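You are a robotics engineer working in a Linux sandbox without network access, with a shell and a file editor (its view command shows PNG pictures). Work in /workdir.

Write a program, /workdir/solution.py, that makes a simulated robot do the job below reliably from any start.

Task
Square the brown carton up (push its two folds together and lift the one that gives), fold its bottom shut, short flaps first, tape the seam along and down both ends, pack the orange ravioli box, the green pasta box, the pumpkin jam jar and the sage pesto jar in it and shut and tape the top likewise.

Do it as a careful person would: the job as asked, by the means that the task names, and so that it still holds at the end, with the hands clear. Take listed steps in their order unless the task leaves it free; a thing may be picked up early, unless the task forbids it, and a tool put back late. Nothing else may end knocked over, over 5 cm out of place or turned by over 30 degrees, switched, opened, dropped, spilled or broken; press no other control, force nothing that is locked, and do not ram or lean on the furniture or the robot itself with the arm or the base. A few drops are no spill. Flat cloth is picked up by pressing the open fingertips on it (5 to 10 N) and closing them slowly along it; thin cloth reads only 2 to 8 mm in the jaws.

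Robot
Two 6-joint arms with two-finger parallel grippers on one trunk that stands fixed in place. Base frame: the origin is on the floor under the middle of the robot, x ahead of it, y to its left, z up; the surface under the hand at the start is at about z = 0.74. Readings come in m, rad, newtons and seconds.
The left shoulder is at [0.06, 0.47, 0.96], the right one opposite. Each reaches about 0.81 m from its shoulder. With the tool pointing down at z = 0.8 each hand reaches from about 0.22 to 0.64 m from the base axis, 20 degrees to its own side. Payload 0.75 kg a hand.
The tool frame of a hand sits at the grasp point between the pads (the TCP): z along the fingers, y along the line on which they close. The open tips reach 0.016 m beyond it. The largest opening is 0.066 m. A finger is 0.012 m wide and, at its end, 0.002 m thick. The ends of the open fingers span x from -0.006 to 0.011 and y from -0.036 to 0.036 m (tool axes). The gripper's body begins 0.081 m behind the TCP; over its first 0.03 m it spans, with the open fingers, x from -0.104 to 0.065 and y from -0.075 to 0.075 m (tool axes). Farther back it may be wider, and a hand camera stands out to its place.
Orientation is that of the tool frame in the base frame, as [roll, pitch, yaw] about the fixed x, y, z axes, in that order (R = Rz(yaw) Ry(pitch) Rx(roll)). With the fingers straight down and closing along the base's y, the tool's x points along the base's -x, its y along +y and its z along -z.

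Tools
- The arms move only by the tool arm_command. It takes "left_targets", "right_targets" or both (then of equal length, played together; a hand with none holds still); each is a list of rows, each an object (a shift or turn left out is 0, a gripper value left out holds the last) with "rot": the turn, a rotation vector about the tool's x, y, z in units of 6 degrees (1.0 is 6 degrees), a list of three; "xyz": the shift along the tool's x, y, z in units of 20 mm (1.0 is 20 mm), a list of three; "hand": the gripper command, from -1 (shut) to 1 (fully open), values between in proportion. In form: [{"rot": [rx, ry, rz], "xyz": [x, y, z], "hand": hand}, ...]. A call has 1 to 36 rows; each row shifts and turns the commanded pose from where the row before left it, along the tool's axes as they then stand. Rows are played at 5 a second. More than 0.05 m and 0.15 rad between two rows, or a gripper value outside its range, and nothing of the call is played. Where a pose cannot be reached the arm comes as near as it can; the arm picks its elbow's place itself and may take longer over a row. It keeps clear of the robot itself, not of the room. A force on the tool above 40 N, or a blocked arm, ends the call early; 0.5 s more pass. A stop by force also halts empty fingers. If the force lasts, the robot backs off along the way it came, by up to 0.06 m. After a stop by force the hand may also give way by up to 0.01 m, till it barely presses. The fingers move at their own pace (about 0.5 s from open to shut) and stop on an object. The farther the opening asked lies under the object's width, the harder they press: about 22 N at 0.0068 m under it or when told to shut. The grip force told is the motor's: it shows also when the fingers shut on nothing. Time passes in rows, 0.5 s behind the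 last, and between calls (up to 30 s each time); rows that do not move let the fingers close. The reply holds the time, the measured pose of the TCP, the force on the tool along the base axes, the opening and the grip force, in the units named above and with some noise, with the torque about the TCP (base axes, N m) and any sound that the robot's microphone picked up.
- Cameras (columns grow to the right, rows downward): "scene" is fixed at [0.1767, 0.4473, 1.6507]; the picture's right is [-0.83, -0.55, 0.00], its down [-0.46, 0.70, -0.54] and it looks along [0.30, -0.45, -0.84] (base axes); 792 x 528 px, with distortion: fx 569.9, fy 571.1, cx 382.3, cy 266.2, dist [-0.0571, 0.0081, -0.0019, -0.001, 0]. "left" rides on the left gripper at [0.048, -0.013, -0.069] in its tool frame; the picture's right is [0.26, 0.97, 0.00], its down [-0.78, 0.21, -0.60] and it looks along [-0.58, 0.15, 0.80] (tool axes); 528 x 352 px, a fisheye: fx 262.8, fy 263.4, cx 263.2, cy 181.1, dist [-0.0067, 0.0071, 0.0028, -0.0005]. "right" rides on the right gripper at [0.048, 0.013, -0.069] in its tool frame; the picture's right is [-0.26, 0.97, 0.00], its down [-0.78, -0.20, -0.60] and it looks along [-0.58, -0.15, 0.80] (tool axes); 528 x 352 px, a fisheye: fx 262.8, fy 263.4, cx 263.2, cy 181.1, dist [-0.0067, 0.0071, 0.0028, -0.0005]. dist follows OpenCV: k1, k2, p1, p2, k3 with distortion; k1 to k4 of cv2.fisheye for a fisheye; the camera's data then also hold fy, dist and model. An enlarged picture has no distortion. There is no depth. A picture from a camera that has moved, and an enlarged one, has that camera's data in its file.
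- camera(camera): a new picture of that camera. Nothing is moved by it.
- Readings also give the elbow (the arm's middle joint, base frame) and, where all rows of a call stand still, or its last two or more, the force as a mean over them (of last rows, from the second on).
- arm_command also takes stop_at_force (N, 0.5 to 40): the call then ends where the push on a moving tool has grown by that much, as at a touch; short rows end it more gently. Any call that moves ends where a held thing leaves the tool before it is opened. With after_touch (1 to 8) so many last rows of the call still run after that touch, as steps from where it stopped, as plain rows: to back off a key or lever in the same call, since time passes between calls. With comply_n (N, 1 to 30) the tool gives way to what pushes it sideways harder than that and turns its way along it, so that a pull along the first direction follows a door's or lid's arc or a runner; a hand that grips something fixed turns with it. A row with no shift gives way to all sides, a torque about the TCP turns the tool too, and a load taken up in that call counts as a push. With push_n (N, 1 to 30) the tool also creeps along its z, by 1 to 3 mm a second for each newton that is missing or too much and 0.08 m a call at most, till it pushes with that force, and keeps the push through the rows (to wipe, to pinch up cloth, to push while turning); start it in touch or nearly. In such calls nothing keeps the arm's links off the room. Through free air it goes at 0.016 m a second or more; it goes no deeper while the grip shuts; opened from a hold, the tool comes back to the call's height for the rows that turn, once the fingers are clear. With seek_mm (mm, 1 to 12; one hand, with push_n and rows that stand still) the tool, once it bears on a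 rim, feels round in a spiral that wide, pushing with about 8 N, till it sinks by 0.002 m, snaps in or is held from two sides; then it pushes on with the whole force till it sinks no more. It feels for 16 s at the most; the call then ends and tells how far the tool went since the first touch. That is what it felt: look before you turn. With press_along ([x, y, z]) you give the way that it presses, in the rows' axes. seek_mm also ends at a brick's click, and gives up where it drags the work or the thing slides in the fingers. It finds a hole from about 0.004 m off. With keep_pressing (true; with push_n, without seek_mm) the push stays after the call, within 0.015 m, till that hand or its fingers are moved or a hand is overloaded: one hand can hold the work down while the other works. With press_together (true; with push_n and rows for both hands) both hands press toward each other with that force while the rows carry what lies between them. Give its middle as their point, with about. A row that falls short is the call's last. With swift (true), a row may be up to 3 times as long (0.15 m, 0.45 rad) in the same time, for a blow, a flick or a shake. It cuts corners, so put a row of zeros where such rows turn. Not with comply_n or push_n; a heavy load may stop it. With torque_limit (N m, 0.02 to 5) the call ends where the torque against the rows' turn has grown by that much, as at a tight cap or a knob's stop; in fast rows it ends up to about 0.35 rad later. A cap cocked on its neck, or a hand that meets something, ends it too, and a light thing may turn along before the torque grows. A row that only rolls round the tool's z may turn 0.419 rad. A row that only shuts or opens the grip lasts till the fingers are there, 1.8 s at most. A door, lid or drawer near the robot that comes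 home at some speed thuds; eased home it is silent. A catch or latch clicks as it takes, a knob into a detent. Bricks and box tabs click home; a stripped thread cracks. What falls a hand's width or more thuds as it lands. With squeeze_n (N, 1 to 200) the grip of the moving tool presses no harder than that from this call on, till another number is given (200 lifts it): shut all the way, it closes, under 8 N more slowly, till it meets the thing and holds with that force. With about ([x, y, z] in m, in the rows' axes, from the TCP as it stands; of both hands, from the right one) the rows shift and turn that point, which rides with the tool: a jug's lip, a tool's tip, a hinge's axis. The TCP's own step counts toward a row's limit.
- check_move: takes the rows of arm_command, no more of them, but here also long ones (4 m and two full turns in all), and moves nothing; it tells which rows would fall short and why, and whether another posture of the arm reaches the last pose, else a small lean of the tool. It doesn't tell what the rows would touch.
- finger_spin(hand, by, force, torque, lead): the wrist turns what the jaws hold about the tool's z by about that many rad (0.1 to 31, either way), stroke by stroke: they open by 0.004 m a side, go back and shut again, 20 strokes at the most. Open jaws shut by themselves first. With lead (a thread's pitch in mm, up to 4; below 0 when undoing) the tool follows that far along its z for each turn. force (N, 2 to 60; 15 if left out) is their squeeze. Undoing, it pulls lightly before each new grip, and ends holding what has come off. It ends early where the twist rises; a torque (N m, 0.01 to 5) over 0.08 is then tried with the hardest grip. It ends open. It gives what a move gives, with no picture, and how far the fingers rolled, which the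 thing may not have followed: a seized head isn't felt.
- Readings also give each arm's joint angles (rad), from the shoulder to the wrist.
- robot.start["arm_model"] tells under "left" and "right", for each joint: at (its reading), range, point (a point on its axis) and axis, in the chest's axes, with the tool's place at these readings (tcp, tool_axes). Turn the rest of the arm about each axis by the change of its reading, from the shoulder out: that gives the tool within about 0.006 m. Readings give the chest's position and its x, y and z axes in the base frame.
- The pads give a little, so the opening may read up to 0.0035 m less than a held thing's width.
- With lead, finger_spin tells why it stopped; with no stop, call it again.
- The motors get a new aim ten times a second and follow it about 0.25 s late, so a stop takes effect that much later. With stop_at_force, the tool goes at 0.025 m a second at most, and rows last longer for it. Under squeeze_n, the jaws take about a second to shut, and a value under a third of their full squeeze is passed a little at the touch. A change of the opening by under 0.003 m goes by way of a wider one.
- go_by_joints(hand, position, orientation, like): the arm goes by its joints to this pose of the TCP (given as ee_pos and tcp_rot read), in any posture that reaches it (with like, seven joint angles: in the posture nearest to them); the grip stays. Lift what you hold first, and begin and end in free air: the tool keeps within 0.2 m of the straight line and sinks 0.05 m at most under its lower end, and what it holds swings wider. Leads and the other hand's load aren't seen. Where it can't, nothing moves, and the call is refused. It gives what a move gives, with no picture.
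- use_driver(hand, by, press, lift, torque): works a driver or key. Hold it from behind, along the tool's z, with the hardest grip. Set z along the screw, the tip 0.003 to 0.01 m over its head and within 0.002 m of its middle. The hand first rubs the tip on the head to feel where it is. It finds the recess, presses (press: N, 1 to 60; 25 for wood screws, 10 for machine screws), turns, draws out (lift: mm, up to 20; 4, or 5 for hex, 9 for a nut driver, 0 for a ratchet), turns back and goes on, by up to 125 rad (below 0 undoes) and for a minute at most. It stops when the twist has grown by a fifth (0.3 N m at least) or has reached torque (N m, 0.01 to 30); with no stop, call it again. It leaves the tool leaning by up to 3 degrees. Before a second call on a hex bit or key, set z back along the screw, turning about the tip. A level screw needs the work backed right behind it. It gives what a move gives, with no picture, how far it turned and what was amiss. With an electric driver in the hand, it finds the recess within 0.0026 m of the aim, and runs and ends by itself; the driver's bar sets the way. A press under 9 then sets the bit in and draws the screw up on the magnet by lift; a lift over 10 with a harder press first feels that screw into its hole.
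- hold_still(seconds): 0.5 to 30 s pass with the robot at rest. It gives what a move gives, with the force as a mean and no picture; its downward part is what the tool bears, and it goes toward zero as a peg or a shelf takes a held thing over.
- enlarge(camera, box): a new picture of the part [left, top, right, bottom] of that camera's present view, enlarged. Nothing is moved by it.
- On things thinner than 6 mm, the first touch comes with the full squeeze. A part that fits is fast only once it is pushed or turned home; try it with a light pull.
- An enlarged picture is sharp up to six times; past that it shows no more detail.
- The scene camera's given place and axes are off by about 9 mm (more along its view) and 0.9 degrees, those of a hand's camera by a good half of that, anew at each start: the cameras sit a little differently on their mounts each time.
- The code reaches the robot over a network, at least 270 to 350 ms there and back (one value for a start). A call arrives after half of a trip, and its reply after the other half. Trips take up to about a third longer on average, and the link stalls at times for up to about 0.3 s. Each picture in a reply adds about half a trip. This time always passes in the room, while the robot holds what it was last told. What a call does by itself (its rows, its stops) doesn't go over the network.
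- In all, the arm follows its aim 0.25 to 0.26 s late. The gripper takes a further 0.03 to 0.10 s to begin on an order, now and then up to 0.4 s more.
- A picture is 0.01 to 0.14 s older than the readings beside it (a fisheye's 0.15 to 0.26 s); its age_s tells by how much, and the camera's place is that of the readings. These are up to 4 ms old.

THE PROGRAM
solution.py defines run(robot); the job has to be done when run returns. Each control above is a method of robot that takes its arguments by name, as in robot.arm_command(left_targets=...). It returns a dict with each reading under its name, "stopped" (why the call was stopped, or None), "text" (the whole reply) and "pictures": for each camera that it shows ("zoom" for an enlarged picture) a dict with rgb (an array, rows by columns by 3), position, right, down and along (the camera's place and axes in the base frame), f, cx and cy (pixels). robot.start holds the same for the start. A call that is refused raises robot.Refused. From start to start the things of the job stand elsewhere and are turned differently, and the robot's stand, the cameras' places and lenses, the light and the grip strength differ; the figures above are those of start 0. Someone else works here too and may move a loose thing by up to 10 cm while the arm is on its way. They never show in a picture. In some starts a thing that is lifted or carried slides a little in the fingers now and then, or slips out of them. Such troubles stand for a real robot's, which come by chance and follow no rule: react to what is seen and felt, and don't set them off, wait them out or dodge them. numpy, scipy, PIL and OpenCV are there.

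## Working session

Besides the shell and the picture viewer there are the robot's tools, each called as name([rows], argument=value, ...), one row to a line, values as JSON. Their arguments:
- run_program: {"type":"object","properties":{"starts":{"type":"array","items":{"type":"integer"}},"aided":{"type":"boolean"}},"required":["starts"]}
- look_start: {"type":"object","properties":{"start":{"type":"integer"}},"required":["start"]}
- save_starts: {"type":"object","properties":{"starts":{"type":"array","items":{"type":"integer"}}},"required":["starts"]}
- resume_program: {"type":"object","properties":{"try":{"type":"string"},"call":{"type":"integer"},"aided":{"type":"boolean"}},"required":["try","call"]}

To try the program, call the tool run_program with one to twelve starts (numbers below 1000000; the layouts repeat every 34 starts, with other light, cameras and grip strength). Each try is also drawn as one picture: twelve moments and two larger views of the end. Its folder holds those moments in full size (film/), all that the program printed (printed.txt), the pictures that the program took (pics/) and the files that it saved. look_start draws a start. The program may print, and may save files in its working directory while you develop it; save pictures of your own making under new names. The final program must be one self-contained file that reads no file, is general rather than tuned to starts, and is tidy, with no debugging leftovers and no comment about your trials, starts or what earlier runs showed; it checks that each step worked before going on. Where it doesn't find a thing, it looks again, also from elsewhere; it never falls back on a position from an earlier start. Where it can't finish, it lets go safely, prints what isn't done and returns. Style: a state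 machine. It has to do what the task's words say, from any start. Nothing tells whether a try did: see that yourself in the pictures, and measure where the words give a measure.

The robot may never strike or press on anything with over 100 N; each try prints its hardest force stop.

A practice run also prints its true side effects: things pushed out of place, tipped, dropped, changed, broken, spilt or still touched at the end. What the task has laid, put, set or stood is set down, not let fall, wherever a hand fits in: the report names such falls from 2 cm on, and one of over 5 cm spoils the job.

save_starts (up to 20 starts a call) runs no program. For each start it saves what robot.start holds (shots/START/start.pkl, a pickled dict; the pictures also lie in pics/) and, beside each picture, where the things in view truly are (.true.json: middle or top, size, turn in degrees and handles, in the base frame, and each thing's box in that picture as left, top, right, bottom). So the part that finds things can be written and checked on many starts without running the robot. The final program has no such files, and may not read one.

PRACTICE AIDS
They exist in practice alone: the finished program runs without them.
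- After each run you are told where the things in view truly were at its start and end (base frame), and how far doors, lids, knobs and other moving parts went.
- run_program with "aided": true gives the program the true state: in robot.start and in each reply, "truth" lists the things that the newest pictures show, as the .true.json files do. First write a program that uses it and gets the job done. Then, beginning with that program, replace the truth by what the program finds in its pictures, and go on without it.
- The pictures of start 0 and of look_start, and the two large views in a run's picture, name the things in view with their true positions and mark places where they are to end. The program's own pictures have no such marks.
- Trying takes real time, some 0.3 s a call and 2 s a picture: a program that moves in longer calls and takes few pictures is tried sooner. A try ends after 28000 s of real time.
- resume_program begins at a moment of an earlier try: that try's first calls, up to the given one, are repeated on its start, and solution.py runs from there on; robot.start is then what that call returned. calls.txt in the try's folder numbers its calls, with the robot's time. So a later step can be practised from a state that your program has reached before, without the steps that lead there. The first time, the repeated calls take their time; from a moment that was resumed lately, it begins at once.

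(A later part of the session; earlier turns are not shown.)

```bash
cd /workdir && sed -n 1,520p src/d_job.py
```

```text
# ----------------------------------------------------------------------------------------- the job

PINCH = HEIGHT / 2 + FLAP - 0.034           # from the carton's middle to where a flap is pinched
PIVOT = 0.026                               # from the middle of an end wall toward the top, where it balances
WALL = HALF + ROLLER                        # from the carton's middle to the roller on an end wall
SETBACKS = 12                               # after so many, the job is given up
BERTHS = {"orange ravioli box": (0.003, 0.066, -4, 22), "green pasta box": (0.003, -0.066, -4, 22),
          "pumpkin jam jar": (0.034, 0, 6, 0), "sage pesto jar": (-0.028, 0, -14, 0)}     # across, along, lean, tilt


class Job:
    """The state machine. Each state is a method that returns the name of the next one, or None at the end."""

    def __init__(self, robot):
        self.rig = Rig(robot)
        self.left, self.right = self.rig.arms
        self.eyes = Eyes(self.rig)
        self.state = "survey"
        self.box = None                     # the carton, as it was last seen or is now expected
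        self.suspects = []                  # what else it may look like after the last step
        self.board = self.edge = self.spot = None       # the gift board, the table's near edge, the place for taping
        self.goods, self.good = {}, None    # those that wait to be packed, and the one that is due
        self.held = None                    # the hand that holds this one, and where it took it
        self.slipped = set()                # the goods that have fallen from a hand
        self.gun = self.home = None         # where the tape gun lies, None once it is taken up, and where it belongs
        self.way = 1                        # which way the wrist is rolled over to take the gun
        self.lead = NONE                    # by how much the gun's roller is off its reading
        self.bare = TAPE_WAY                # where tape is still wanted
        self.twist = 0.0                    # by how much the right jaws turn a flap that they grip
        self.spring = {1: 4.0, -1: 4.0}     # by how much the corners spring back, either way
        self.tries = Counter()
        self.setbacks = 0
        self.faults = []

    def step(self):
        try:
            self.state = getattr(self, self.state)()
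        except (Trouble, self.rig.robot.Refused) as trouble:
            print(f"{self.state}: {trouble}")
            self.setbacks += 1
            self.state = "recover" if self.setbacks < SETBACKS + 4 else "report"

    def retry(self, what, limit):
        """Count an attempt at something, in the carton's present stance; how many there were before."""
        key = what, self.box and self.box.stance
        self.tries[key] += 1
        if self.tries[key] > limit:
            self.setbacks = max(self.setbacks, SETBACKS)
            raise Trouble(f"no success with {what}")
        return self.tries[key] - 1

    def park(self):
        self.rig.rise(CLEAR)
        self.rig.enter([resting(arm) for arm in self.rig.arms])

    def find_carton(self, arms=None):
        self.box = self.eyes.carton([self.box, *self.suspects], arms, 40 if self.suspects else 20)
        self.suspects = []
        return self.box

    def home_in(self, arm, thing, grasp, see, distances):
        """Near a thing with the hand at grasp(thing), and see(sight, thing) at each distance; None unless it stays put."""
        for distance in distances:
            aim = grasp(thing)
            self.rig.reach(self.rig.only(arm, aim.moved(-distance * aim.axes[:, 2])), pace=0.025)
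            before, thing = thing, see(self.eyes.close_look(arm), thing)
            if thing is None or not thing.near(before, 0.04, 25):
                return None
        return thing if thing.near(before, 0.012, 8) else None

    # Keeping track

    def survey(self):
        self.eyes.calibrate()
        box = self.eyes.carton([Carton(Place([0.4, -0.2, 0], 0), LYING, 2)], turns=30)
        self.board, self.goods = self.eyes.board(list(BERTHS))
        self.gun = self.eyes.gun(Place([0.42, -0.52, 0], 0), 60)
        self.edge = min(0.31, box.middle[0] - 0.15)
        self.box, self.spot = box, choose_spot(self.board, self.edge)
        return "draw_near"

    def review(self):
        """Go on from what the carton now looks like."""
        if self.home and not (self.gun and self.gun.near(self.home, 0.028, 16)):
            return "straighten_gun"
        box = self.find_carton()
        if box.stance == LYING:
            return "stand_up" if box.corner > 67 else "square_up" if box.corner > 30 else "draw_near"
        if box.stance == UPRIGHT and self.goods:
            return "next_good" if box.flaps[1] < -42 else "spread_flap"
        self.bare = self.eyes.bare(box) if box.taped else TAPE_WAY
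        if self.bare and self.tries["taping", box.stance] < 4:
            return "line_up"
        if not box.taped:
            raise Trouble("the tape does not hold the flaps")
        if self.bare:
            self.faults.append(f"the tape on the {'bottom' if box.stance == ON_FLAPS else 'top'} has gaps")
        return "turn_over" if box.stance == ON_FLAPS else "finish"

    def recover(self):
        """Put back what a hand holds, and get both hands clear."""
        rig = self.rig
        if self.home and not self.gun and self.holds(self.right, 0.012):
            return "return_gun"
        if self.held and self.holds(self.held[0], 0.025):
            arm, grasp = self.held
            rig.rise(0.99, [arm])
            rig.travel(*[rig.only(arm, aim) for aim in (raised([grasp], 0.99)[0], grasp.moved(0.02 * Z))], learn=1.0)
            rig.go(rig.only(arm, grasp), pace=SLOW)
        self.held = None
        for arm in rig.arms:
            arm.restart()
            arm.work_at(TIP)
            rig.grip(arm, min(OPEN, arm.opening + 0.03))
        rig.go([arm.aim.moved(0.02 * (Z - arm.axes[:, 2])) for arm in rig.arms], pace=SLOW)
        self.park()
        return "report" if self.setbacks >= SETBACKS else "review" if self.box else "survey"

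    def holds(self, arm, width):
        """Whether shut jaws stay wider than a width."""
        self.rig.grip(arm, 0.0, 3)
        return arm.opening > width

    def finish(self):
        self.park()
        return "report"

    def report(self):
        stance = self.box.stance if self.box else LYING
        undone = [*["the carton is not squared up"] * (stance == LYING),
                  *["its bottom is not shut and taped"] * (stance == LYING or stance == ON_FLAPS and not self.box.taped),
                  *[f"the {name} is not packed" for name in (self.goods if self.box else BERTHS)],
                  *["its top is not shut and taped"] * (stance != UPRIGHT or not self.box.taped),
                  *["the tape gun is not back in its place"] * bool(self.home and not self.gun), *self.faults]
        print("Not done: " + "; ".join(undone) if undone else "Done.")

    # Squaring the carton up

    def draw_near(self):
        """Slide the flat carton to where both hands reach its folds with ease."""
        rig, flat = self.rig, self.box
        goal = choose_flat_place(rig, flat, self.board, self.goods.values(), self.gun, self.edge)
        self.note("goal", goal.middle - flat.middle, goal.yaw - flat.yaw)
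        if not flat.near(goal, 0.005, 1):
            above = on_flat(flat, 0.02)
            rig.enter(raised(above, 0.92), above, on_flat(goal, 0))
            rig.reach(above, pace=0.025)
            rig.bear(on_flat(flat, 0), 9)
            ups = [arm.point[2] - aim.point[2] for arm, aim in zip(rig.arms, on_flat(flat, 0))]
            rig.insist(lambda s: [aim.moved(Z * up, -6 * Z) for aim, up in zip(on_flat(flat.toward(goal, s), 0), ups)],
                       2, 0.01, learn=0)
            rig.go(on_flat(goal, 0.03), learn=1.0)
            self.box, self.suspects = goal, [Carton(goal, LYING, 2)] * int(flat.corner > 8)
            self.find_carton()
        return "square_up"

    def square_up(self):
        """The left hand is the stop; the right one pushes its fold toward it, and both bend the corners far over."""
        rig, box = self.rig, self.box
        margin = 0.018 + 0.004 * (self.retry("squaring up", 12) % 3)
        fold = at_height(box.point(0, (LENGTH + WIDTH * cos(box.corner)) / 2), TABLE)
        left, right = on_folds(fold, box.v, box.corner, 0, 0)
        beside = Aim(fold + margin * box.v + 0.014 * Z, left.axes, opening=0.04), right.moved(-margin * box.v)
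        beside = raised(beside, TABLE + 0.014)
        self.suspects = [Carton(box, LYING, corner) for corner in (2, 26, 62)]
        rig.enter(raised(beside, 0.92), beside)
        rig.reach(lifted(beside, 0.025), pace=0.025)
        rig.reach(beside)
        if box.corner < 12:
            fold, angle = self.crack(beside)
        else:
            rig.bear((beside[0].moved(-0.012 * Z), None), 8.5)
            fold, angle = self.left.point, box.corner
        if angle is None or not self.crease(fold, angle):
            rig.go([arm.aim.moved(0.03 * arm.side * box.v + 0.01 * Z) for arm in rig.arms], pace=SLOW)
        return "review"

    def crack(self, beside):
        """Push the flat carton's folds together and lift the right one; the left fold, and the angle it gave by."""
        rig, v = self.rig, self.box.v
        if not rig.bear(lifted(beside, -0.012), 8.5):
            return None, None
        left, right = (Aim(arm.point, aim.axes) for arm, aim in zip(rig.arms, beside))
        floor = right.point[2]
        rig.go((left.moved(NONE, -5 * Z), right.moved(0.006 * Z)), pace=SLOW)
        rig.reach((None, right.moved(0.0038 * Z)), within=0.002)
        right = right.moved(v * ((left.point - right.point) @ v - 0.378) + 0.0038 * Z)
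        for _ in range(3):
            rig.go((None, right.moved(-0.008 * v)), pace=SLOW, learn=0.7)
            rig.go((None, right.moved(NONE, 5 * v)), pace=SLOW, learn=0.7)
            self.note("planted", self.right.point[2] - floor, (self.left.point - self.right.point) @ v)
            if abs(self.right.point[2] - floor - 0.004) < 0.002:
                break
        rig.go((left.moved(NONE, -6 * v - 9 * Z), right.moved(NONE, 14 * v)), pace=SLOW)
        rig.go((None, right.moved(NONE, 20 * v)), pace=SLOW)
        self.note("span", self.left.point - left.point, self.right.point - right.point, self.left.force, self.right.force)
        span = (self.left.point - self.right.point) @ v
        right = right.moved(v * ((self.right.point - right.point) @ v))

        def lifting(height, push):
            point = right.point + Z * height + v * (span - np.sqrt(span ** 2 - height ** 2))
            return None, Aim(point, right.axes, push * unit(left.point - point))

        def given():
            return span - norm(self.left.point - self.right.point)
        if self.left.point[2] < left.point[2] + 0.003 and rig.go(*[lifting(up, 25) for up in (0, 0.03, 0.06, 0.095)], pace=0.004):
            self.note("given", given(), self.left.force, self.right.force)
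            for push in (32, 39):
                if given() < 0.022:
                    rig.go(lifting(0.1, push), pace=0.004)
                    self.note("more", given(), self.left.force, self.right.force)
            if given() > 0.013 and self.left.point[2] < left.point[2] + 0.006:
                return at_height(self.left.point, left.point[2] + 0.001), corner_at(LENGTH + WIDTH - given())
            rig.go((left, lifting(0.05, 14)[1]), pace=SLOW)
        rig.go(*[(left, lifting(0.005, push)[1]) for push in (10, -10)], pace=SLOW)
        return None, None

    def crease(self, fold, angle):
        """Bend the corners far past square and keep them there, so that they spring back to about square."""
        rig, v = self.rig, self.box.v

        def opening(s):
            now = mix(angle, 138, s)
            return on_folds(fold, v, now, 62 * ramp(now, 58, 138), mix(5, 3, ramp(now, 70, 100)))

        def easing(s):
            left, right = on_folds(fold, v, mix(138, 96, s), mix(62, 12, s), 2 * (1 - s))
            return left, right.moved(Z * 0.014 * ramp(s, 0.3, 1), right.force)
        if not (rig.go(opening(0), pace=SLOW) and rig.follow(lambda s: opening(0.55 * s), 0.012)
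                and rig.insist(lambda s: opening(0.55 + 0.45 * s), 2, 0.012, learn=0.5)):
            return False
        self.note("deep", norm(self.left.point - self.right.point))
        rig.wait(100)
        rig.insist(easing, 3, 0.01, learn=0.5)
        self.note("eased", self.left.force, self.right.force)
        rig.go((self.left.aim.moved(0.018 * v - 0.004 * Z), None), pace=0.004)
        rig.go((self.left.aim.moved(0.02 * v + 0.03 * Z), self.right.aim.moved(-0.03 * v + 0.01 * Z)), pace=SLOW)
        rig.go((self.left.aim.moved(0.02 * v + 0.04 * Z), self.right.aim.moved(-0.02 * v + 0.04 * Z)), learn=1.0)
        self.box = Carton(Place(fold - v * (HALF + 0.02), self.box.yaw), LYING, 78)
        self.suspects = [Carton(self.box, LYING, 42)]
        return True

    def stand_up(self):
        """Lift the carton by its upper bottom flap, and stand it on its top flaps."""
        rig = self.rig
        box, goal = self.box, Place(at_height(self.spot.middle - 0.015 * Y + 0.01 * X, ON_FLAPS), 15)
        top = WIDTH * sin(box.corner) + CARD
        grasp = Place(at_height(box.point(-PINCH, -WIDTH / 2 * cos(box.corner)), TABLE + top), box.yaw)
        end = Place(goal.point(WIDTH / 2, 0, PINCH), goal.yaw)

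        def swung(s, slant):
            tilt = mix(15, 95, s)
            slope = min(tilt - 6, 56)
            height = max(top + 0.018, (PINCH + HEIGHT / 2 + FLAP + 0.002) * sin(slope) + top * cos(slope) + 0.006 * s)
            place = Place(at_height(mix(grasp.middle, end.middle, s), TABLE + height), mix(box.yaw, end.yaw, ramp(s, 0.5, 1)))
            return by_flap(place, tilt, slant)
        droop = (0, 0.02, -0.015)[self.retry("standing the carton up", 6) % 3]
        slant = max(range(0, 31, 6), key=lambda slant: self.right.room([swung(s, slant)[1] for s in np.linspace(0, 1, 9)]))
        before = by_flap(Place(grasp.point(-0.057, 0, 0.015 - droop), box.yaw), 15, slant, OPEN)
        rig.enter(lifted(before, 0.1), before, *samples(lambda s: swung(s, slant)))
        rig.reach(before, pace=0.025)
        rig.reach(by_flap(Place(grasp.point(up=0.002 - droop), box.yaw), 15, slant, OPEN))
        self.note("astride", slant)
        rig.go(by_flap(Place(grasp.point(0.003, 0, 0.018), box.yaw), 15, slant, 0.0), pace=0.003)
        rig.grip(self.right, 0.0, 3)
        self.box, self.suspects = Carton(goal, ON_FLAPS, box.corner), [box]
        rig.follow(lambda s: swung(0.5 * s, slant), learn=0.7)
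        rig.follow(lambda s: swung(0.5 + 0.5 * s, slant), learn=0.7)
        self.note("swung", self.right.opening)
        rig.go(lifted(by_flap(end, 93, slant), 0.012), pace=0.01, learn=0.7)
        rig.go(lifted(by_flap(end, 90, slant), -0.003), pace=SLOW)
        self.note("down")
        rig.grip(self.right, 0.04)
        return "review"

    def line_up(self):
        """Bring the carton to the work spot, with its corners square."""
        for tries in range(9):
            box = self.box
            empty = box.stance == ON_FLAPS and box.flaps[:2].max() < 20
            if not (box.near(self.spot, 0.028 + 0.002 * tries, 7) and gun_stretch(box) < 0.574 + 0.0015 * tries
                    and gap_between(outline(box, WIDTH / 2 + CARD, HALF), outline(self.board, 0.1, 0.15)) > 0.008):
                (self.shift if empty else self.slide)(box.at(self.spot))
            elif abs(box.corner - 91) > 3 + tries / 3 and empty:
                self.true_up(1 if box.corner < 90 else -1)
            else:
                return "hold_seam" if box.taped else "fold_short_flap"
        raise Trouble("the carton does not line up")

    def by_long_flap(self, wall, along=0.0):
        """The right jaws on an upright long flap, turned back by what they were seen to twist the carton."""
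        return by_flap(Place(wall.point(0, along, PINCH), wall.yaw - self.twist), 90, 0)[1]

    def shift(self, goal):
        """Lift the open carton by its near flap, and set it down at a goal."""
        rig = self.rig
        grasp, end = ((None, self.by_long_flap(box.long_wall(-1))) for box in (self.box, goal))
        rig.enter((None, grasp[1].moved(0.08 * Z).opened(OPEN)), end)
        rig.reach(lifted(grasp, 0.05), grasp)
        rig.grip(self.right, 0.0, 3)
        rig.go(lifted(grasp, 0.018), lifted(end, 0.018), pace=0.01, learn=1.0)
        rig.go(lifted(end, -0.003), pace=SLOW)
        rig.grip(self.right, 0.04)
        self.box = goal
        self.twist = np.clip(self.twist + self.find_carton().yaw - goal.yaw, -9, 9)

    def true_up(self, side):
        """Hold one long flap and push the other long wall along, a little past square, for the corners spring back."""
        rig, box = self.rig, self.box
        held = box.long_wall(side)
        grasp = self.by_long_flap(held, -0.04).opened(OPEN)
        beside = on_corner(held, side, box.corner, 0.03)[0]
        rig.enter((beside.moved(0.14 * Z + 0.02 * held.v), grasp.moved(0.08 * Z)), (beside, grasp))
        rig.reach((beside, grasp.moved(0.05 * Z)), (beside, grasp), pace=0.025)
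        rig.grip(self.right, 0.0, 3)
        rig.insist(lambda s: on_corner(held, side, mix(box.corner - 10 * side, 91 + self.spring[side] * side, s)), 2, SLOW)
        self.note("pushed")
        rig.go(on_corner(held, side, 90 - 10 * side, 0.02), pace=SLOW)
        rig.grip(self.right, 0.04)
        self.box = Carton(Place(held.point(-side * WIDTH / 2), held.yaw), ON_FLAPS, 91, box.flaps)
        self.spring[side] = np.clip(self.spring[side] + side * (91 - self.find_carton().corner), -3, 15)

    # Shutting one end

    def fold_short_flap(self):
        """One hand folds a short flap far over, the right one first; the other keeps the light carton from sliding."""
        rig, box = self.rig, self.box
        standing = [k for k in (1, 0) if box.flaps[2 + k] < 64]
        if not standing:
            return "fold_far_flap"
        if 6 < box.flaps[1] < 28:
            return "spread_flap"
        self.retry("the short flaps", 8)

        def hands(angle, off, gap):
            pair = on_ends(box, gap)
            pair[standing[0]] = on_short_flaps(box, angle, off)[standing[0]]
            return pair

        def folding(s):
            angle = 138 * ramp(s, 0.1, 1)
            return hands(angle, mix(0.028, 0.004, ramp(s, 0, 0.2)), 0)
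        wide = hands(0, 0.028, 0.028)
        rig.enter(raised(wide), wide, *samples(folding, 36))
        rig.reach(wide, pace=0.025)
        rig.go(folding(0), pace=SLOW, learn=0.7)
        if not rig.insist(folding, 5, 0.009):
            raise Trouble("a short flap jams")
        self.note("bent")
        rig.wait(8)
        rig.follow(lambda s: hands(mix(138, 92, s), 0.004 + 0.02 * s * s, 0.02 * ramp(s, 0.5, 1)), 0.012, learn=1.0)
        box.flaps[2 + standing[0]] = 80
        self.find_carton()
        return "fold_short_flap"

    def fold(self, pair, angle, force):
        """Shut a long flap that stands at an angle, with a hand at pair(angle, distance from the flap), and bear on it."""
        def path(s):
            now = mix(angle - 15, 80, s)
            return pair(now, mix(0.018, 0.004, ramp(now, angle, max(35, angle + 10))))
        rig = self.rig
        rig.go(path(0), pace=0.009)
        for part in range(5):
            moved = rig.follow(lambda s: path((part + s) / 5), 0.009, learn=0.6)
            self.note("fold", *[arm.force for arm in rig.arms])
            if not moved or max(norm(arm.point - arm.aim.point) for arm in rig.arms) > 0.019:
                raise Trouble("a long flap jams")
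        rig.bear(pair(90, 0.01), force, 0.03)

    def fold_far_flap(self):
        """The short flaps spring up and would jam the far one, so the right hand holds them down meanwhile."""
        rig, box = self.rig, self.box
        self.retry("the long flaps", 7)
        far, tuck = box.flaps[1], box.flaps[:2].max() < 28
        edge = FLAP * cos(box.flaps[2:].min()) - CARD
        start = outside(on_far_flap, box, far)[0], (between_short_flaps(box, edge + 0.02, 0.035) if tuck
                                                    else on_near_wall(box).moved(-0.02 * box.u))
        rig.enter(raised(start), start, (on_far_flap(box, 90, 0)[0], start[1]))
        rig.reach(start, pace=0.025)
        if not tuck:
            rig.go((None, on_near_wall(box)), pace=SLOW, learn=0.7)
        else:
            rig.go((None, between_short_flaps(box, edge - 0.013, 0.035)), pace=SLOW, learn=1.0)
            rig.grip(self.right, OPEN)
            self.note("clamped", self.right.opening, self.right.force, self.right.point - box.point(up=HEIGHT / 2))
            for up in np.linspace(edge - 0.013, -0.023, 5)[1:]:
                rig.go((None, between_short_flaps(box, up, OPEN)), pace=0.004, learn=0.6)
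                self.note("held", self.right.opening, self.right.force, self.right.point - box.point(up=HEIGHT / 2))
                if self.right.force[2] > 25:
                    break
        self.suspects = [Carton(box, box.stance, box.corner, [box.flaps[0], angle, 80, 80]) for angle in (15, 50)]
        self.fold(lambda angle, off: on_far_flap(box, angle, off), far, 15)
        self.note("far", self.left.point - on_far_flap(box, 90, 0.004)[0].point)
        if tuck:
            rig.grip(self.right, 0.03)
        else:
            rig.go((None, start[1]), pace=SLOW)
        box.flaps[1:] = 90
        if self.find_carton([self.right]).flaps[1] < 78:
            raise Trouble("the far flap is not shut")
        return "fold_near_flap"

    def fold_near_flap(self):
        """The left hand still bears on the far flap, which keeps the short ones down and the carton in place."""
        rig, box = self.rig, self.box
        start = outside(on_near_flap, box, box.flaps[0])
        rig.enter(raised(start), start, on_near_flap(box, 90, 0))
        rig.reach(start, pace=0.025)
        self.suspects = [Carton(box, box.stance, box.corner, [angle, 50, 85, 85]) for angle in (box.flaps[0], 50)]
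        self.fold(lambda angle, off: on_near_flap(box, angle, off), box.flaps[0], 13)
        self.note("near", self.right.point - on_near_flap(box, 90, 0.004)[1].point)
        return "hold_flaps"

    def hold_flaps(self):
        """The left hand takes over both long flaps, so that the right one is free for the tape gun."""
        rig, box = self.rig, self.box
        rig.grip(self.right, 0.02)
        rig.follow(lambda s: on_far_flap(box, mix(90, 35, s), 0.004 + 0.02 * s * s), 0.012, learn=1.0)
        above = astride_seam(box, 25, 0.015)
        rig.reach(lifted(on_far_flap(box, 35, 0.024), 0.04), lifted(above, 0.02), above)
        self.note("above")
        rig.insist(lambda s: astride_seam(box, mix(25, 83, s), mix(0.015, 0.007, ramp(s, 0, 0.3))), 3, SLOW)
        rig.bear(astride_seam(box, 90, 0.011), 20, 0.03)
        rig.go((None, self.right.aim.moved(0.04 * Z)), pace=0.01, learn=1.0)
        box.flaps[:] = 90
        if self.find_carton([self.right]).flaps[:2].min() < 78:
            raise Trouble("the long flaps are not shut")
        return "fetch_gun"

    def hold_seam(self):
        """The left hand steadies a carton whose tape is to be mended."""
        above = astride_seam(self.box, 90, 0.035)
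        self.rig.enter(raised(above), above)
        self.rig.reach(above, pace=0.025)
        self.rig.bear(astride_seam(self.box, 90, 0.011), 20, 0.03)
        return "fetch_gun"

    # Taping

    def near_gun(self, grasp, posture):
        """Bring the right hand over the tape gun's handle, at grasp(gun); the gun."""
        rig, right = self.rig, self.right
        for _ in range(4):
            gun = self.eyes.gun(self.gun or self.home, 60 if self.gun else 180)
            rig.swing((None, right.solve(grasp(gun).moved(0.16 * Z), posture)), (None, grasp(gun).opening))
            gun = self.home_in(right, gun, grasp, lambda sight, last: self.eyes.gun_in(sight, last, 20), (0.075, 0.065))
            if gun:
                return gun
        raise Trouble("the tape gun is not where it was seen")

    def fetch_gun(self):
        rig, right, box = self.rig, self.right, self.box
        self.suspects = [Carton(box, box.stance, box.corner, [50, 50, 85, 85])]
        self.retry("fetching the tape gun", 6)
        self.way = np.sign(right.postures(on_handle(self.gun, 1))[0][5])
        gun = self.near_gun(lambda gun: on_gun(right, gun, self.way), rolled_over(self.way))
        grip = on_gun(right, gun, self.way)
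        rig.reach((None, grip))
        rig.grip(right, 0.0, 6, squeeze_n=12)
        self.gun, self.home = None, self.home or gun
        rig.go((None, grip.moved(0.11 * Z + 0.025 * gun.u).opened(None)), pace=0.012)
        rig.go((None, grip.moved(0.26 * Z + 0.025 * gun.u).opened(0.0)), learn=1.0)
        rig.grip(right, 0.0, 3, squeeze_n=200)
        self.note("gun up", right.opening)
        self.check_gun()
        return "tape_start"

    def check_gun(self):
        if not 0.012 < self.right.opening < 0.03:
            raise Trouble("the tape gun is not held right")

    def at_seam(self, along, up, rake):
        """The right hand's aim for a station of the roller."""
        return with_gun(self.box, along, up, rake).moved(self.lead + self.box.u * 0.011 * ramp(along, 0.04, WALL))

    def sight(self, along, up, rake):
        """Show the roller to the left hand's camera, and lead the right hand by what the roller is off."""
        for higher in (0, 0.012):
            self.rig.reach((None, self.at_seam(along, up + higher, rake)))
            self.check_gun()
            roller = self.eyes.roller(self.box)
            if roller is not None and norm(self.right.point - roller) < 0.045:
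                self.lead = self.right.point - roller
                self.note("lead", self.lead @ self.box.axes)
                return

    def dab(self, aim, normal, first, limit):
        """Press the roller on till tape is heard to come off the roll; how far off the face that was, or None."""
        rig, heard, opening = self.rig, self.rig.sounds.count("rip"), self.right.opening
        for off in np.arange(first, limit, -0.003):
            moved = rig.go((None, aim.moved(normal * off, -normal)), pace=SLOW, learn=0.5)
            if rig.sounds.count("rip") > heard:
                return off
            if not moved or self.right.opening > opening + 0.002 or self.right.force @ normal > 27 - 16 * normal[2]:
                break
        self.note("miss", off, self.right.opening - opening)
        return None

    def dabs(self, stations, normal, stand_off, search=(0,)):
        """Dab the tape on one face at the stations where it is wanted, at first also beside them; False if none took it."""
        rig, first, limit, count = self.rig, stand_off - 0.004, -0.033, 0
        for station in stations:
            way = np.copysign(min(abs(station[0]), HALF) - min(0, station[1]), station[0])
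            if np.abs(np.subtract(self.bare, way)).min() > 0.025:
                continue
            self.check_gun()
            for aside in search[:1 if count and (normal @ Z == 0 or station[0] > 0.08) else None]:
                aim = self.at_seam(*station).moved(aside * self.box.u)
                rig.reach((None, aim.moved(normal * stand_off)), within=0.004)
                off = self.dab(aim, normal, first, limit)
                self.note(str([round(x * 1000) if abs(x) < 1 else round(x) for x in station]) + f" {int(off is not None)}{'SNAP' * rig.sounds.count('snap')}", off or 0, aside)
                if off is not None:
                    count, first, limit, stand_off = count + 1, off + 0.009, off - 0.021, off + 0.022
                rig.go((None, aim.moved(normal * stand_off)), pace=0.01, learn=1.0)
                if off is not None:
                    self.lead = self.lead + aside * self.box.u
                    break
        return count > 0 or self.box.taped
```

```bash
cd /workdir && sed -n 521,900p src/d_job.py
```

```text
    def tape_start(self):
        rig, box = self.rig, self.box
        again = self.retry("taping", 4)
        self.lead = NONE
        self.right.work_at(HELD_ROLLER)
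        rig.enter(*[(None, self.at_seam(*station)) for station in (
            (-WALL - 0.04, 0.08, 0), (-WALL, -0.05, -55), (0, 0, 18), (WALL, 0, 68))])
        rig.travel((None, self.at_seam(-WALL - 0.02, 0.05, -55)))
        self.sight(-WALL - 0.02, 0.035, -55)
        rig.travel((None, self.at_seam(-WALL - 0.03, 0.02, -55)))
        rig.sounds = ""
        if not self.dabs([(-WALL, up, -55) for up in (-0.042, -0.025, -0.009)], -box.v, 0.028, (0, 0.015, -0.015)) and not again:
            raise Trouble("no tape sticks to the first end wall")
        rig.travel((None, self.at_seam(-WALL - 0.014, -0.008, -10)), (None, self.at_seam(-WALL - 0.012, 0.035, 0)))
        self.sight(-0.1, 0.036, 18)
        self.dabs([(along, ROLLER, 18) for along in (-0.094, -0.068)], Z, 0.018)
        self.sight(-0.042, 0.03, 18)
        if not self.dabs([(along, ROLLER, 18) for along in (-0.042, -0.016)], Z, 0.014):
            raise Trouble("no tape sticks to the flaps")
        box.flaps[:], box.taped = 90, True
        self.sight(-0.016, 0.03, 18)
        return "hold_beside"

    def hold_beside(self):
        rig, box = self.rig, self.box
        rig.go((self.left.aim.moved(0.05 * Z), None), pace=0.012, learn=1.0)
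        rig.reach(beside_seam(box, 0.05), beside_seam(box, 0.015))
        rig.bear(beside_seam(box, 0.004), 18)
        return "tape_end"

    def tape_end(self):
        rig = self.rig
        self.dabs([(along, ROLLER, 18) for along in (0.012, 0.04, 0.068, 0.092, 0.112)], Z, 0.014, (0, 0.014, -0.014))
        rig.travel((None, self.at_seam(WALL + 0.03, 0.04, 30)), (None, self.at_seam(WALL + 0.04, 0.012, 68)), learn=1.0)
        self.dabs([(WALL, up, 68) for up in (-0.004, -0.021, -0.038)], self.box.v, 0.036, (0, 0.015, -0.015))
        return "cut"

    def cut(self):
        self.rig.travel(*[(None, self.at_seam(*station)) for station in (
            (WALL + 0.04, -0.04, 60), (WALL + 0.045, 0.03, 35), (WALL + 0.045, 0.11, 20))])
        self.note("cut")
        return "return_gun"

    def return_gun(self):
        """The gun hangs nose down in the jaws, and swings level as the nose comes to bear on the table."""
        rig, right, home = self.rig, self.right, self.home
        grip = on_gun(right, home, self.way).opened(None)
        rig.go((self.left.aim.moved(0.05 * Z), None), pace=0.012, learn=1.0)
        rig.rise(CLEAR, [self.left])
        rig.enter((resting(self.left), None))
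        rig.rise(CLEAR - 0.03, [right])
        right.work_at(TIP)
        rig.swing((None, right.solve(grip.moved(0.33 * Z), rolled_over(self.way))))
        self.note("over")
        rig.reach((None, grip.moved(0.17 * Z + 0.05 * home.u)))
        rig.go((None, grip.moved(0.1 * Z + 0.025 * home.u)), pace=0.01)
        self.note("nose")
        rig.go((None, grip.moved(0.04 * Z + 0.004 * home.u)), (None, grip), pace=0.01)
        self.note("laid")
        self.leave_gun(grip)
        return "review" if self.setbacks < SETBACKS else "recover"

    def leave_gun(self, grip):
        """Let go of the tape gun, and see how it lies."""
        self.rig.grip(self.right, 0.05, squeeze_n=200)
        self.rig.reach((None, grip.moved(0.07 * Z).opened(0.05)))
        self.gun = self.eyes.gun_in(self.eyes.close_look(self.right), self.home, 60)

    def straighten_gun(self):
        """Drag the tape gun back to where it belongs."""
        rig, right = self.rig, self.right
        self.retry("laying the tape gun back", 4)
        self.gun = self.near_gun(lambda gun: on_handle(gun, -1), rolled_over(0))
        if not self.gun.near(self.home, 0.02, 10):
            gun = Place(self.gun.middle, self.home.yaw + wrap(self.gun.yaw - self.home.yaw))
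            rig.reach((None, on_handle(gun, -1)))
            rig.grip(right, 0.0, 5)
            rig.insist(lambda s: (None, on_handle(gun.toward(self.home, s), -1).moved(0.003 * Z).opened(0.0)), 2, SLOW)
            self.leave_gun(on_handle(self.home, -1))
        return "review"

    # Turning the carton over

    def slide(self, goal):
        """Take the carton between both hands, and bring it to a goal."""
        rig, box = self.rig, self.box
        wide = on_ends(box, 0.03)
        rig.enter(raised(wide), wide, *samples(lambda s: on_ends(box.toward(goal, s))))
        rig.reach(wide, on_ends(box, 0.018), pace=0.025)
        rig.go(on_ends(box), on_ends(box, -0.003, 10), pace=SLOW)
        gap = (self.left.point - self.right.point) @ box.v / 2 - HALF - 0.004
        self.note("clamped", gap)

        def carried(s):
            return lifted(on_ends(box.toward(goal, ramp(s, 0.1, 0.9)), gap, 10), 0.01 * min(ramp(s, 0, 0.1), ramp(s, 1, 0.9)))
        if not rig.insist(carried, 3, 0.01, learn=0.6):
            raise Trouble("sliding stopped")
        self.note("slid")
        rig.go(on_ends(goal, gap), on_ends(goal, gap + 0.025), pace=SLOW, learn=1.0)
        self.box = goal
        self.find_carton()

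    def turn_over(self):
        """Take the carton between two fingertips, and roll both hands half a turn."""
        rig = self.rig
        self.retry("turning the carton over", 4)
        goal = choose_packing_place(self.home, self.board, self.edge)
        self.slide(self.box.at(goal))
        box = self.box
        first, last = Place(box.point(up=-PIVOT), box.yaw), Place(goal.point(up=PIVOT - 0.002), goal.yaw)

        def rolled(s, gap, force=SQUEEZE):
            place, high = first.toward(last, ramp(s, 0.15, 0.85)), min(ramp(s, 0, 0.15), 1 - ramp(s, 0.85, 1))
            return on_pivots(Place(at_height(place.middle, mix(place.middle[2], 0.91, high)), place.yaw),
                             180 * ramp(s, 0.1, 0.87), gap, force)
        wide = rolled(0, 0.03, 0)
        self.park()
        rig.enter(raised(rolled(0, 0.07, 0), 0.9), wide, *samples(lambda s: rolled(s, 0), 24))
        rig.reach(wide, rolled(0, 0.018, 0), pace=0.025)
        rig.go(rolled(0, 0, 0), rolled(0, -0.003), pace=SLOW)
        gap = (self.left.point - self.right.point) @ box.v / 2 - HALF - 0.001
        self.note("clamped", gap, self.left.force, self.right.force)
        self.box, self.suspects = Carton(goal, UPRIGHT, 180 - box.corner), [box]
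        for part in range(4):
            if not rig.follow(lambda s: rolled((part + s) / 4, gap), 0.012, learn=0.6):
                raise Trouble("turning stopped")
            self.note("rolled", norm(self.left.point - self.right.point))
        rig.go(rolled(1, gap, 0), rolled(1, gap + 0.025, 0), pace=SLOW, learn=1.0)
        self.park()
        return "review"

    # Packing

    def spread_flap(self):
        """Bend the far flap outward, far over if the hand is to get into the carton; the left holds the near one."""
        rig, box = self.rig, self.box
        self.retry("spreading the far flap", 5)
        first, last = -box.flaps[1] - 5, 105 if box.stance == UPRIGHT and self.goods else 25
        start = in_long_flaps(box, -box.flaps[0], -CARD / 2)[0].opened(OPEN), in_long_flaps(box, first, 0.018)[1]
        rig.enter(raised(start), start, (start[0], in_long_flaps(box, last, 0)[1]))
        rig.reach(lifted(start, 0.04), start, pace=0.025)
        rig.grip(self.left, 0.0, 4)
        rig.insist(lambda s: (None, in_long_flaps(box, mix(first, last, ramp(s, 0.1, 1)), mix(0.018, 0.002, ramp(s, 0, 0.2)))[1]),
                   4, 0.009)
        self.note("spread")
        rig.wait(6)
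        rig.follow(lambda s: (None, in_long_flaps(box, last * mix(1, 0.45, s), 0.002 + 0.02 * s * s)[1]), 0.012, learn=1.0)
        rig.grip(self.left, 0.04)
        box.flaps[1] = 0.55 * (box.flaps[1] - last)
        return "review"

    def others(self):
        """The goods that wait for their turn."""
        return [good for name, good in self.goods.items() if name != self.good.name]

    def obstacles(self):
        return [carton_solid(self.box), *map(good_solid, self.others())]

    def next_good(self):
        name, self.good = next(iter(self.goods.items()))
        self.retry(f"the {name}", 9)
        guesses = [Good(name, self.good.middle, self.good.yaw, tipped).standing(self.board)
                   for tipped in (False, True)[:1 + (name in self.slipped and not self.good.round)]]
        try:
            good = self.eyes.good(self.left if self.good.middle[1] > -0.2 else self.right, guesses, self.obstacles())
        except Trouble:
            if name not in self.slipped or np.any(np.abs(self.box.local(self.good.middle)[:2]) > [WIDTH, HALF + 0.02]):
                raise
            self.faults.append(f"the {self.goods.pop(name).name} fell into the carton")
            return "review"
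        self.good = self.goods[name] = good.standing(self.board)
        return "pack" if packing_grasp(self.right, self.good, self.box)[0] < 0.03 else "bring_near"

    def pick(self, arm, planned):
        """Grip the good that is due, with a grasp planned for where it was seen; the grasp, or None if it was missed."""
        rig, seen = self.rig, self.good
        rig.rise(CLEAR)
        rig.enter([None if other is arm else resting(other) for other in rig.arms])
        rig.enter(rig.only(arm, raised([planned.moved(-0.1 * planned.axes[:, 2])], 0.99)[0]), rig.only(arm, planned))
        good = self.home_in(arm, seen, lambda good: planned.carried(seen, good),
                            lambda sight, last: self.eyes.good_in(sight, last, 20, self.obstacles()), (0.1, 0.045))
        if good is None:
            return None
        grasp, self.good = planned.carried(seen, good), good
        rig.reach(rig.only(arm, grasp.moved(-0.03 * grasp.axes[:, 2])), within=0.002)
        rig.go(rig.only(arm, grasp), pace=SLOW)
        rig.grip(arm, 0.0, 5)
        self.note("gripped", arm.opening)
        if abs(arm.opening - good.size[1]) > 0.007:
            rig.grip(arm, OPEN)
            return None
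        self.held = arm, grasp.opened(None)
        return self.held[1]

    def carry(self, *aims, **options):
        """Move the held good through some aims. A stop may be a false reading, or the good may have slipped out."""
        arm, good = self.held[0], self.good
        for way in (aims, aims[-1:]):
            if self.rig.go(*[self.rig.only(arm, aim) for aim in way], **options) and arm.opening > 0.025:
                return
            if not self.holds(arm, 0.025):
                self.goods[good.name] = good.at(Place(arm.point, good.yaw))
                self.slipped.add(good.name)
                raise Trouble(f"the {good.name} slipped out")
        raise Trouble(f"something is in the way of the {good.name}")

    def bring_near(self):
        """The left hand sets the good down where the right one gets at it."""
        rig, left = self.rig, self.left
        grasp = self.pick(left, fetching_grasp(left, self.good, self.box)[1])
        if grasp:
            goal = choose_relay(rig, self.good, grasp, self.others(), self.box, self.board, self.edge)
            release = grasp.carried(self.good, goal)
            self.note("relay", goal.middle, goal.yaw)
            self.carry(grasp.moved(0.075 * Z), learn=1.0)
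            self.carry(release.moved(0.08 * Z), learn=1.0)
            self.carry(release.moved(0.02 * Z), learn=1.0)
            rig.go((release.moved(-0.002 * Z), None), pace=0.004)
            rig.grip(left, OPEN)
            self.held, self.goods[goal.name] = None, goal
            rig.go((left.aim.moved(-0.05 * left.aim.axes[:, 2]), None), learn=1.0)
        return "next_good"

    def pack(self):
        rig, right = self.rig, self.right
        grasp = self.pick(right, packing_grasp(right, self.good, self.box)[1])
        if not grasp:
            return "next_good"
        berth = in_carton(self.box, self.good, *BERTHS[self.good.name])
        entry = berth.moved(-self.box.v * self.box.local(berth.point - 0.09 * berth.axes[:, 2])[1])
        above = raised([entry], 0.99)[0]
        self.carry(raised([grasp], 0.99)[0], learn=1.0)
        if not rig.swing((None, right.solve(above, right.planned))):
            self.carry(right.aim)
        self.carry(above.moved(-0.03 * Z), learn=1.0)
        self.note("above")
        self.carry(entry.moved(0.015 * Z), pace=0.01)
        rig.go((None, berth.moved(0.008 * Z)), (None, berth), pace=0.01)
        self.note("in")
        rig.grip(right, OPEN)
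        self.held = None
        del self.goods[self.good.name]
        rig.go((None, berth.moved(-0.04 * berth.axes[:, 2])), (None, entry.moved(0.07 * Z)), pace=0.01, learn=1.0)
        self.note("out")
        return "review"


# ------------------------------------------------------------------------------------- choices

def outline(place, half_u, half_v):
    return np.array([place.point(a * half_u, b * half_v) for a, b in ((1, 1), (-1, 1), (-1, -1), (1, -1))])


def gap_between(one, other):
    """Width of the widest strip along a side that parts two rectangles; below zero where they overlap."""
    normals = [unit(level(corners[0] - corners[k])) for corners in (one, other) for k in (1, 3)]
    return max(max((one @ n).min() - (other @ n).max(), (other @ n).min() - (one @ n).max()) for n in normals)


def gun_stretch(box):
    """How far the right arm has to stretch to tape both end walls."""
    arm = Arm("right")
    arm.work = HELD_ROLLER
    return max(arm.stretch(with_gun(box, *station)) for station in ((-WALL - 0.02, 0.02, -55), (WALL + 0.03, 0, 68)))


def choose_spot(board, edge):
    """Where to shut and tape the carton: off the board, on the table, and with both its ends in the gun's reach."""
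    def cost(spot):
        gap = gap_between(outline(spot, WIDTH / 2 + CARD, HALF), outline(board, 0.1, 0.15))
        x, y = spot.middle[:2]
        return norm([x - 0.355, y + 0.15 + 0.4 * (x - 0.35)]) + 10 * max(0, 0.02 - gap) + 5 * max(0, edge + 0.085 - x)
    return min((Place([x, y, TABLE], 43.5 - 75 * (x - 0.35) + 100 * (y + 0.15))
                for x in np.arange(0.335, 0.42, 0.01) for y in np.arange(-0.22, -0.12, 0.005)), key=cost)


def choose_flat_place(rig, flat, board, goods, gun, edge):
    """The nearest place for the flat carton at which both hands get at its folds, and it can rise past the robot."""
    board = outline(board, 0.1, 0.15)
    goods = [outline(good, *good.size[:2] / 2) for good in goods]
    gun = [outline(Place(gun.point(*GUN_ROLL), gun.yaw), ROLL, ROLL), outline(Place(gun.point(0, -0.03), gun.yaw), 0.154, 0.033)]

    def reach(place):
        left = rig.left.stretch(Aim(at_height(place.point(0, 0.2), TABLE), leaning(place.v, 24)))
        right = rig.right.stretch(Aim(at_height(place.point(0, -0.2), TABLE), leaning(-place.v, 21)))
        return (norm(place.middle - flat.middle) + 0.002 * abs(place.yaw - flat.yaw) + 5 * max(0, left - 0.54)
                + 2 * max(0, 0.29 - right) + 0.015 * max(0, place.yaw - 18) + 3 * max(0, edge + 0.07 - place.middle[0])
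                + 6 * max(0, 0.19 - outline(place, 0.126, 0.185)[:, 0].min()))

    def cost(place):
        carton = outline(place, 0.126, 0.185)
        tip, left, right = (outline(Place(place.point(0, along), place.yaw), *half) for along, half in (
            (0.185, (0.02, 0.02)), (0.23, (0.04, 0.045)), (-0.225, (0.04, 0.04))))
        return (reach(place) + 6 * max(0, 0.02 - gap_between(carton, board), 0.015 - gap_between(tip, board))
                + 4 * max(0, *[0.004 - gap_between(left, good) for good in goods])
                + 6 * max(0, *[0.008 - gap_between(room, part) for room in (carton, right) for part in gun]))
    others = [Place(flat.middle + [x, y, 0], flat.yaw + yaw) for x in np.arange(-0.09, 0.061, 0.015)
              for y in np.arange(-0.075, 0.121, 0.015) for yaw in range(-24, 31, 6)]
    best = min(sorted(others, key=reach)[:600], key=cost)
    return flat.at(best) if cost(best) < cost(flat) - 0.04 else flat


def choose_packing_place(gun, board, edge):
    """Where to fill the carton: square to both hands, and far enough right to leave room beside it."""
    def cost(place):
        carton = outline(place, WIDTH / 2 + CARD, HALF)
        return (norm(level(place.middle - [0.385, -0.215, 0])) + 5 * max(0, edge + 0.075 - place.middle[0])
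                + 10 * max(0, 0.035 - gap_between(carton, outline(gun, 0.154, 0.063)))
                + 10 * max(0, 0.03 - gap_between(carton, outline(board, 0.1, 0.15))))
    return min((Place([x, y, UPRIGHT], 8) for x in np.arange(0.365, 0.43, 0.01) for y in np.arange(-0.235, -0.12, 0.01)),
               key=cost)


def crowding(aim, box):
    """How far a hand comes into the room that the open carton needs."""
    points = box.local(hand_corners(aim))
    across = WIDTH / 2 + 0.02 + FLAP * (points[:, 2] > 0) * (points[:, 0] > 0)
    inside = np.minimum(across - np.abs(points[:, 0]), HALF + 0.02 - np.abs(points[:, 1]))
    return max(0, inside.max())


def grip_sides(arm, good):
    """The level directions to which the hand's camera may point when it grips a good."""
    if good.round:
        return [turn(Z, yaw) @ unit(level(arm.shoulder - good.middle)) for yaw in (0, 30, -30)]
    return [good.u, -good.u]


def packing_grasp(arm, good, box):
    """What speaks against the right hand's taking a good as it stands, and the best grasp."""
    def cost(aim):
        roll = abs(arm.postures(aim)[0][5])
        return 10 * max(0, arm.stretch(aim) - 0.59) + 2 * crowding(aim, box) + 0.003 * roll + max(0, roll - 2.6)
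    best = min((on_good(good, side, 0) for side in grip_sides(arm, good)), key=cost)
    return cost(best), best


def fetching_grasp(arm, good, box):
    """What speaks against a hand's fetching a good, and its grasp: as upright as its reach and the carton allow."""
    def cost(option):
        side, lean, sideways = option
        aim = on_good(good, *option)
        return (max(0, arm.stretch(aim) - 0.575) + 2 * crowding(aim, box) + 0.00005 * lean + 0.0003 * abs(sideways)
                + 0.00004 * sideways ** 2 - 0.002 * side @ unit(arm.shoulder - good.middle))
    best = min(((side, lean, sideways) for side in grip_sides(arm, good) for lean in range(0, 41, 5)
                for sideways in range(-28, 29, 4)), key=cost)
    return cost(best), on_good(good, *best)


def choose_relay(rig, good, grasp, others, box, board, edge):
    """The good at a free place that both hands reach."""
    def cost(goal):
        release = grasp.carried(good, goal)
        corners = outline(goal, *good.size[:2] / 2)
        clear_of_rim = max(gap_between(corners, outline(board, 0.1, 0.15)),
                           ([0.1, 0.15] - np.abs(board.local(corners)[:, :2])).min())
        nearest = min([gap_between(corners, outline(other, *other.size[:2] / 2)) for other in others] + [1])
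        return (3 * max(0, rig.right.stretch(on_good(goal, -Y, 0)) - 0.565) + packing_grasp(rig.right, goal, box)[0]
                + 4 * max(0, rig.left.stretch(release) - 0.575) + 4 * crowding(release, box)
                + 0.8 * max(0, 0.012 - clear_of_rim) + 6 * max(0, 0.035 - nearest)
                + 6 * max(0, edge + 0.04 - goal.middle[0]) + 0.05 * abs(goal.middle[0] - 0.36)
                + 0.02 * max(0, abs(rig.left.postures(release)[0][5]) - 1.2))
    return min((good.at(Place([x, y, 0], good.yaw + spin)).standing(board) for x in np.arange(0.28, 0.43, 0.02)
                for y in np.arange(-0.03, 0.11, 0.02) for spin in range(-90, 91, 30)), key=cost)


def run(robot):
    job = Job(robot)
    while job.state:
        job.step()
```

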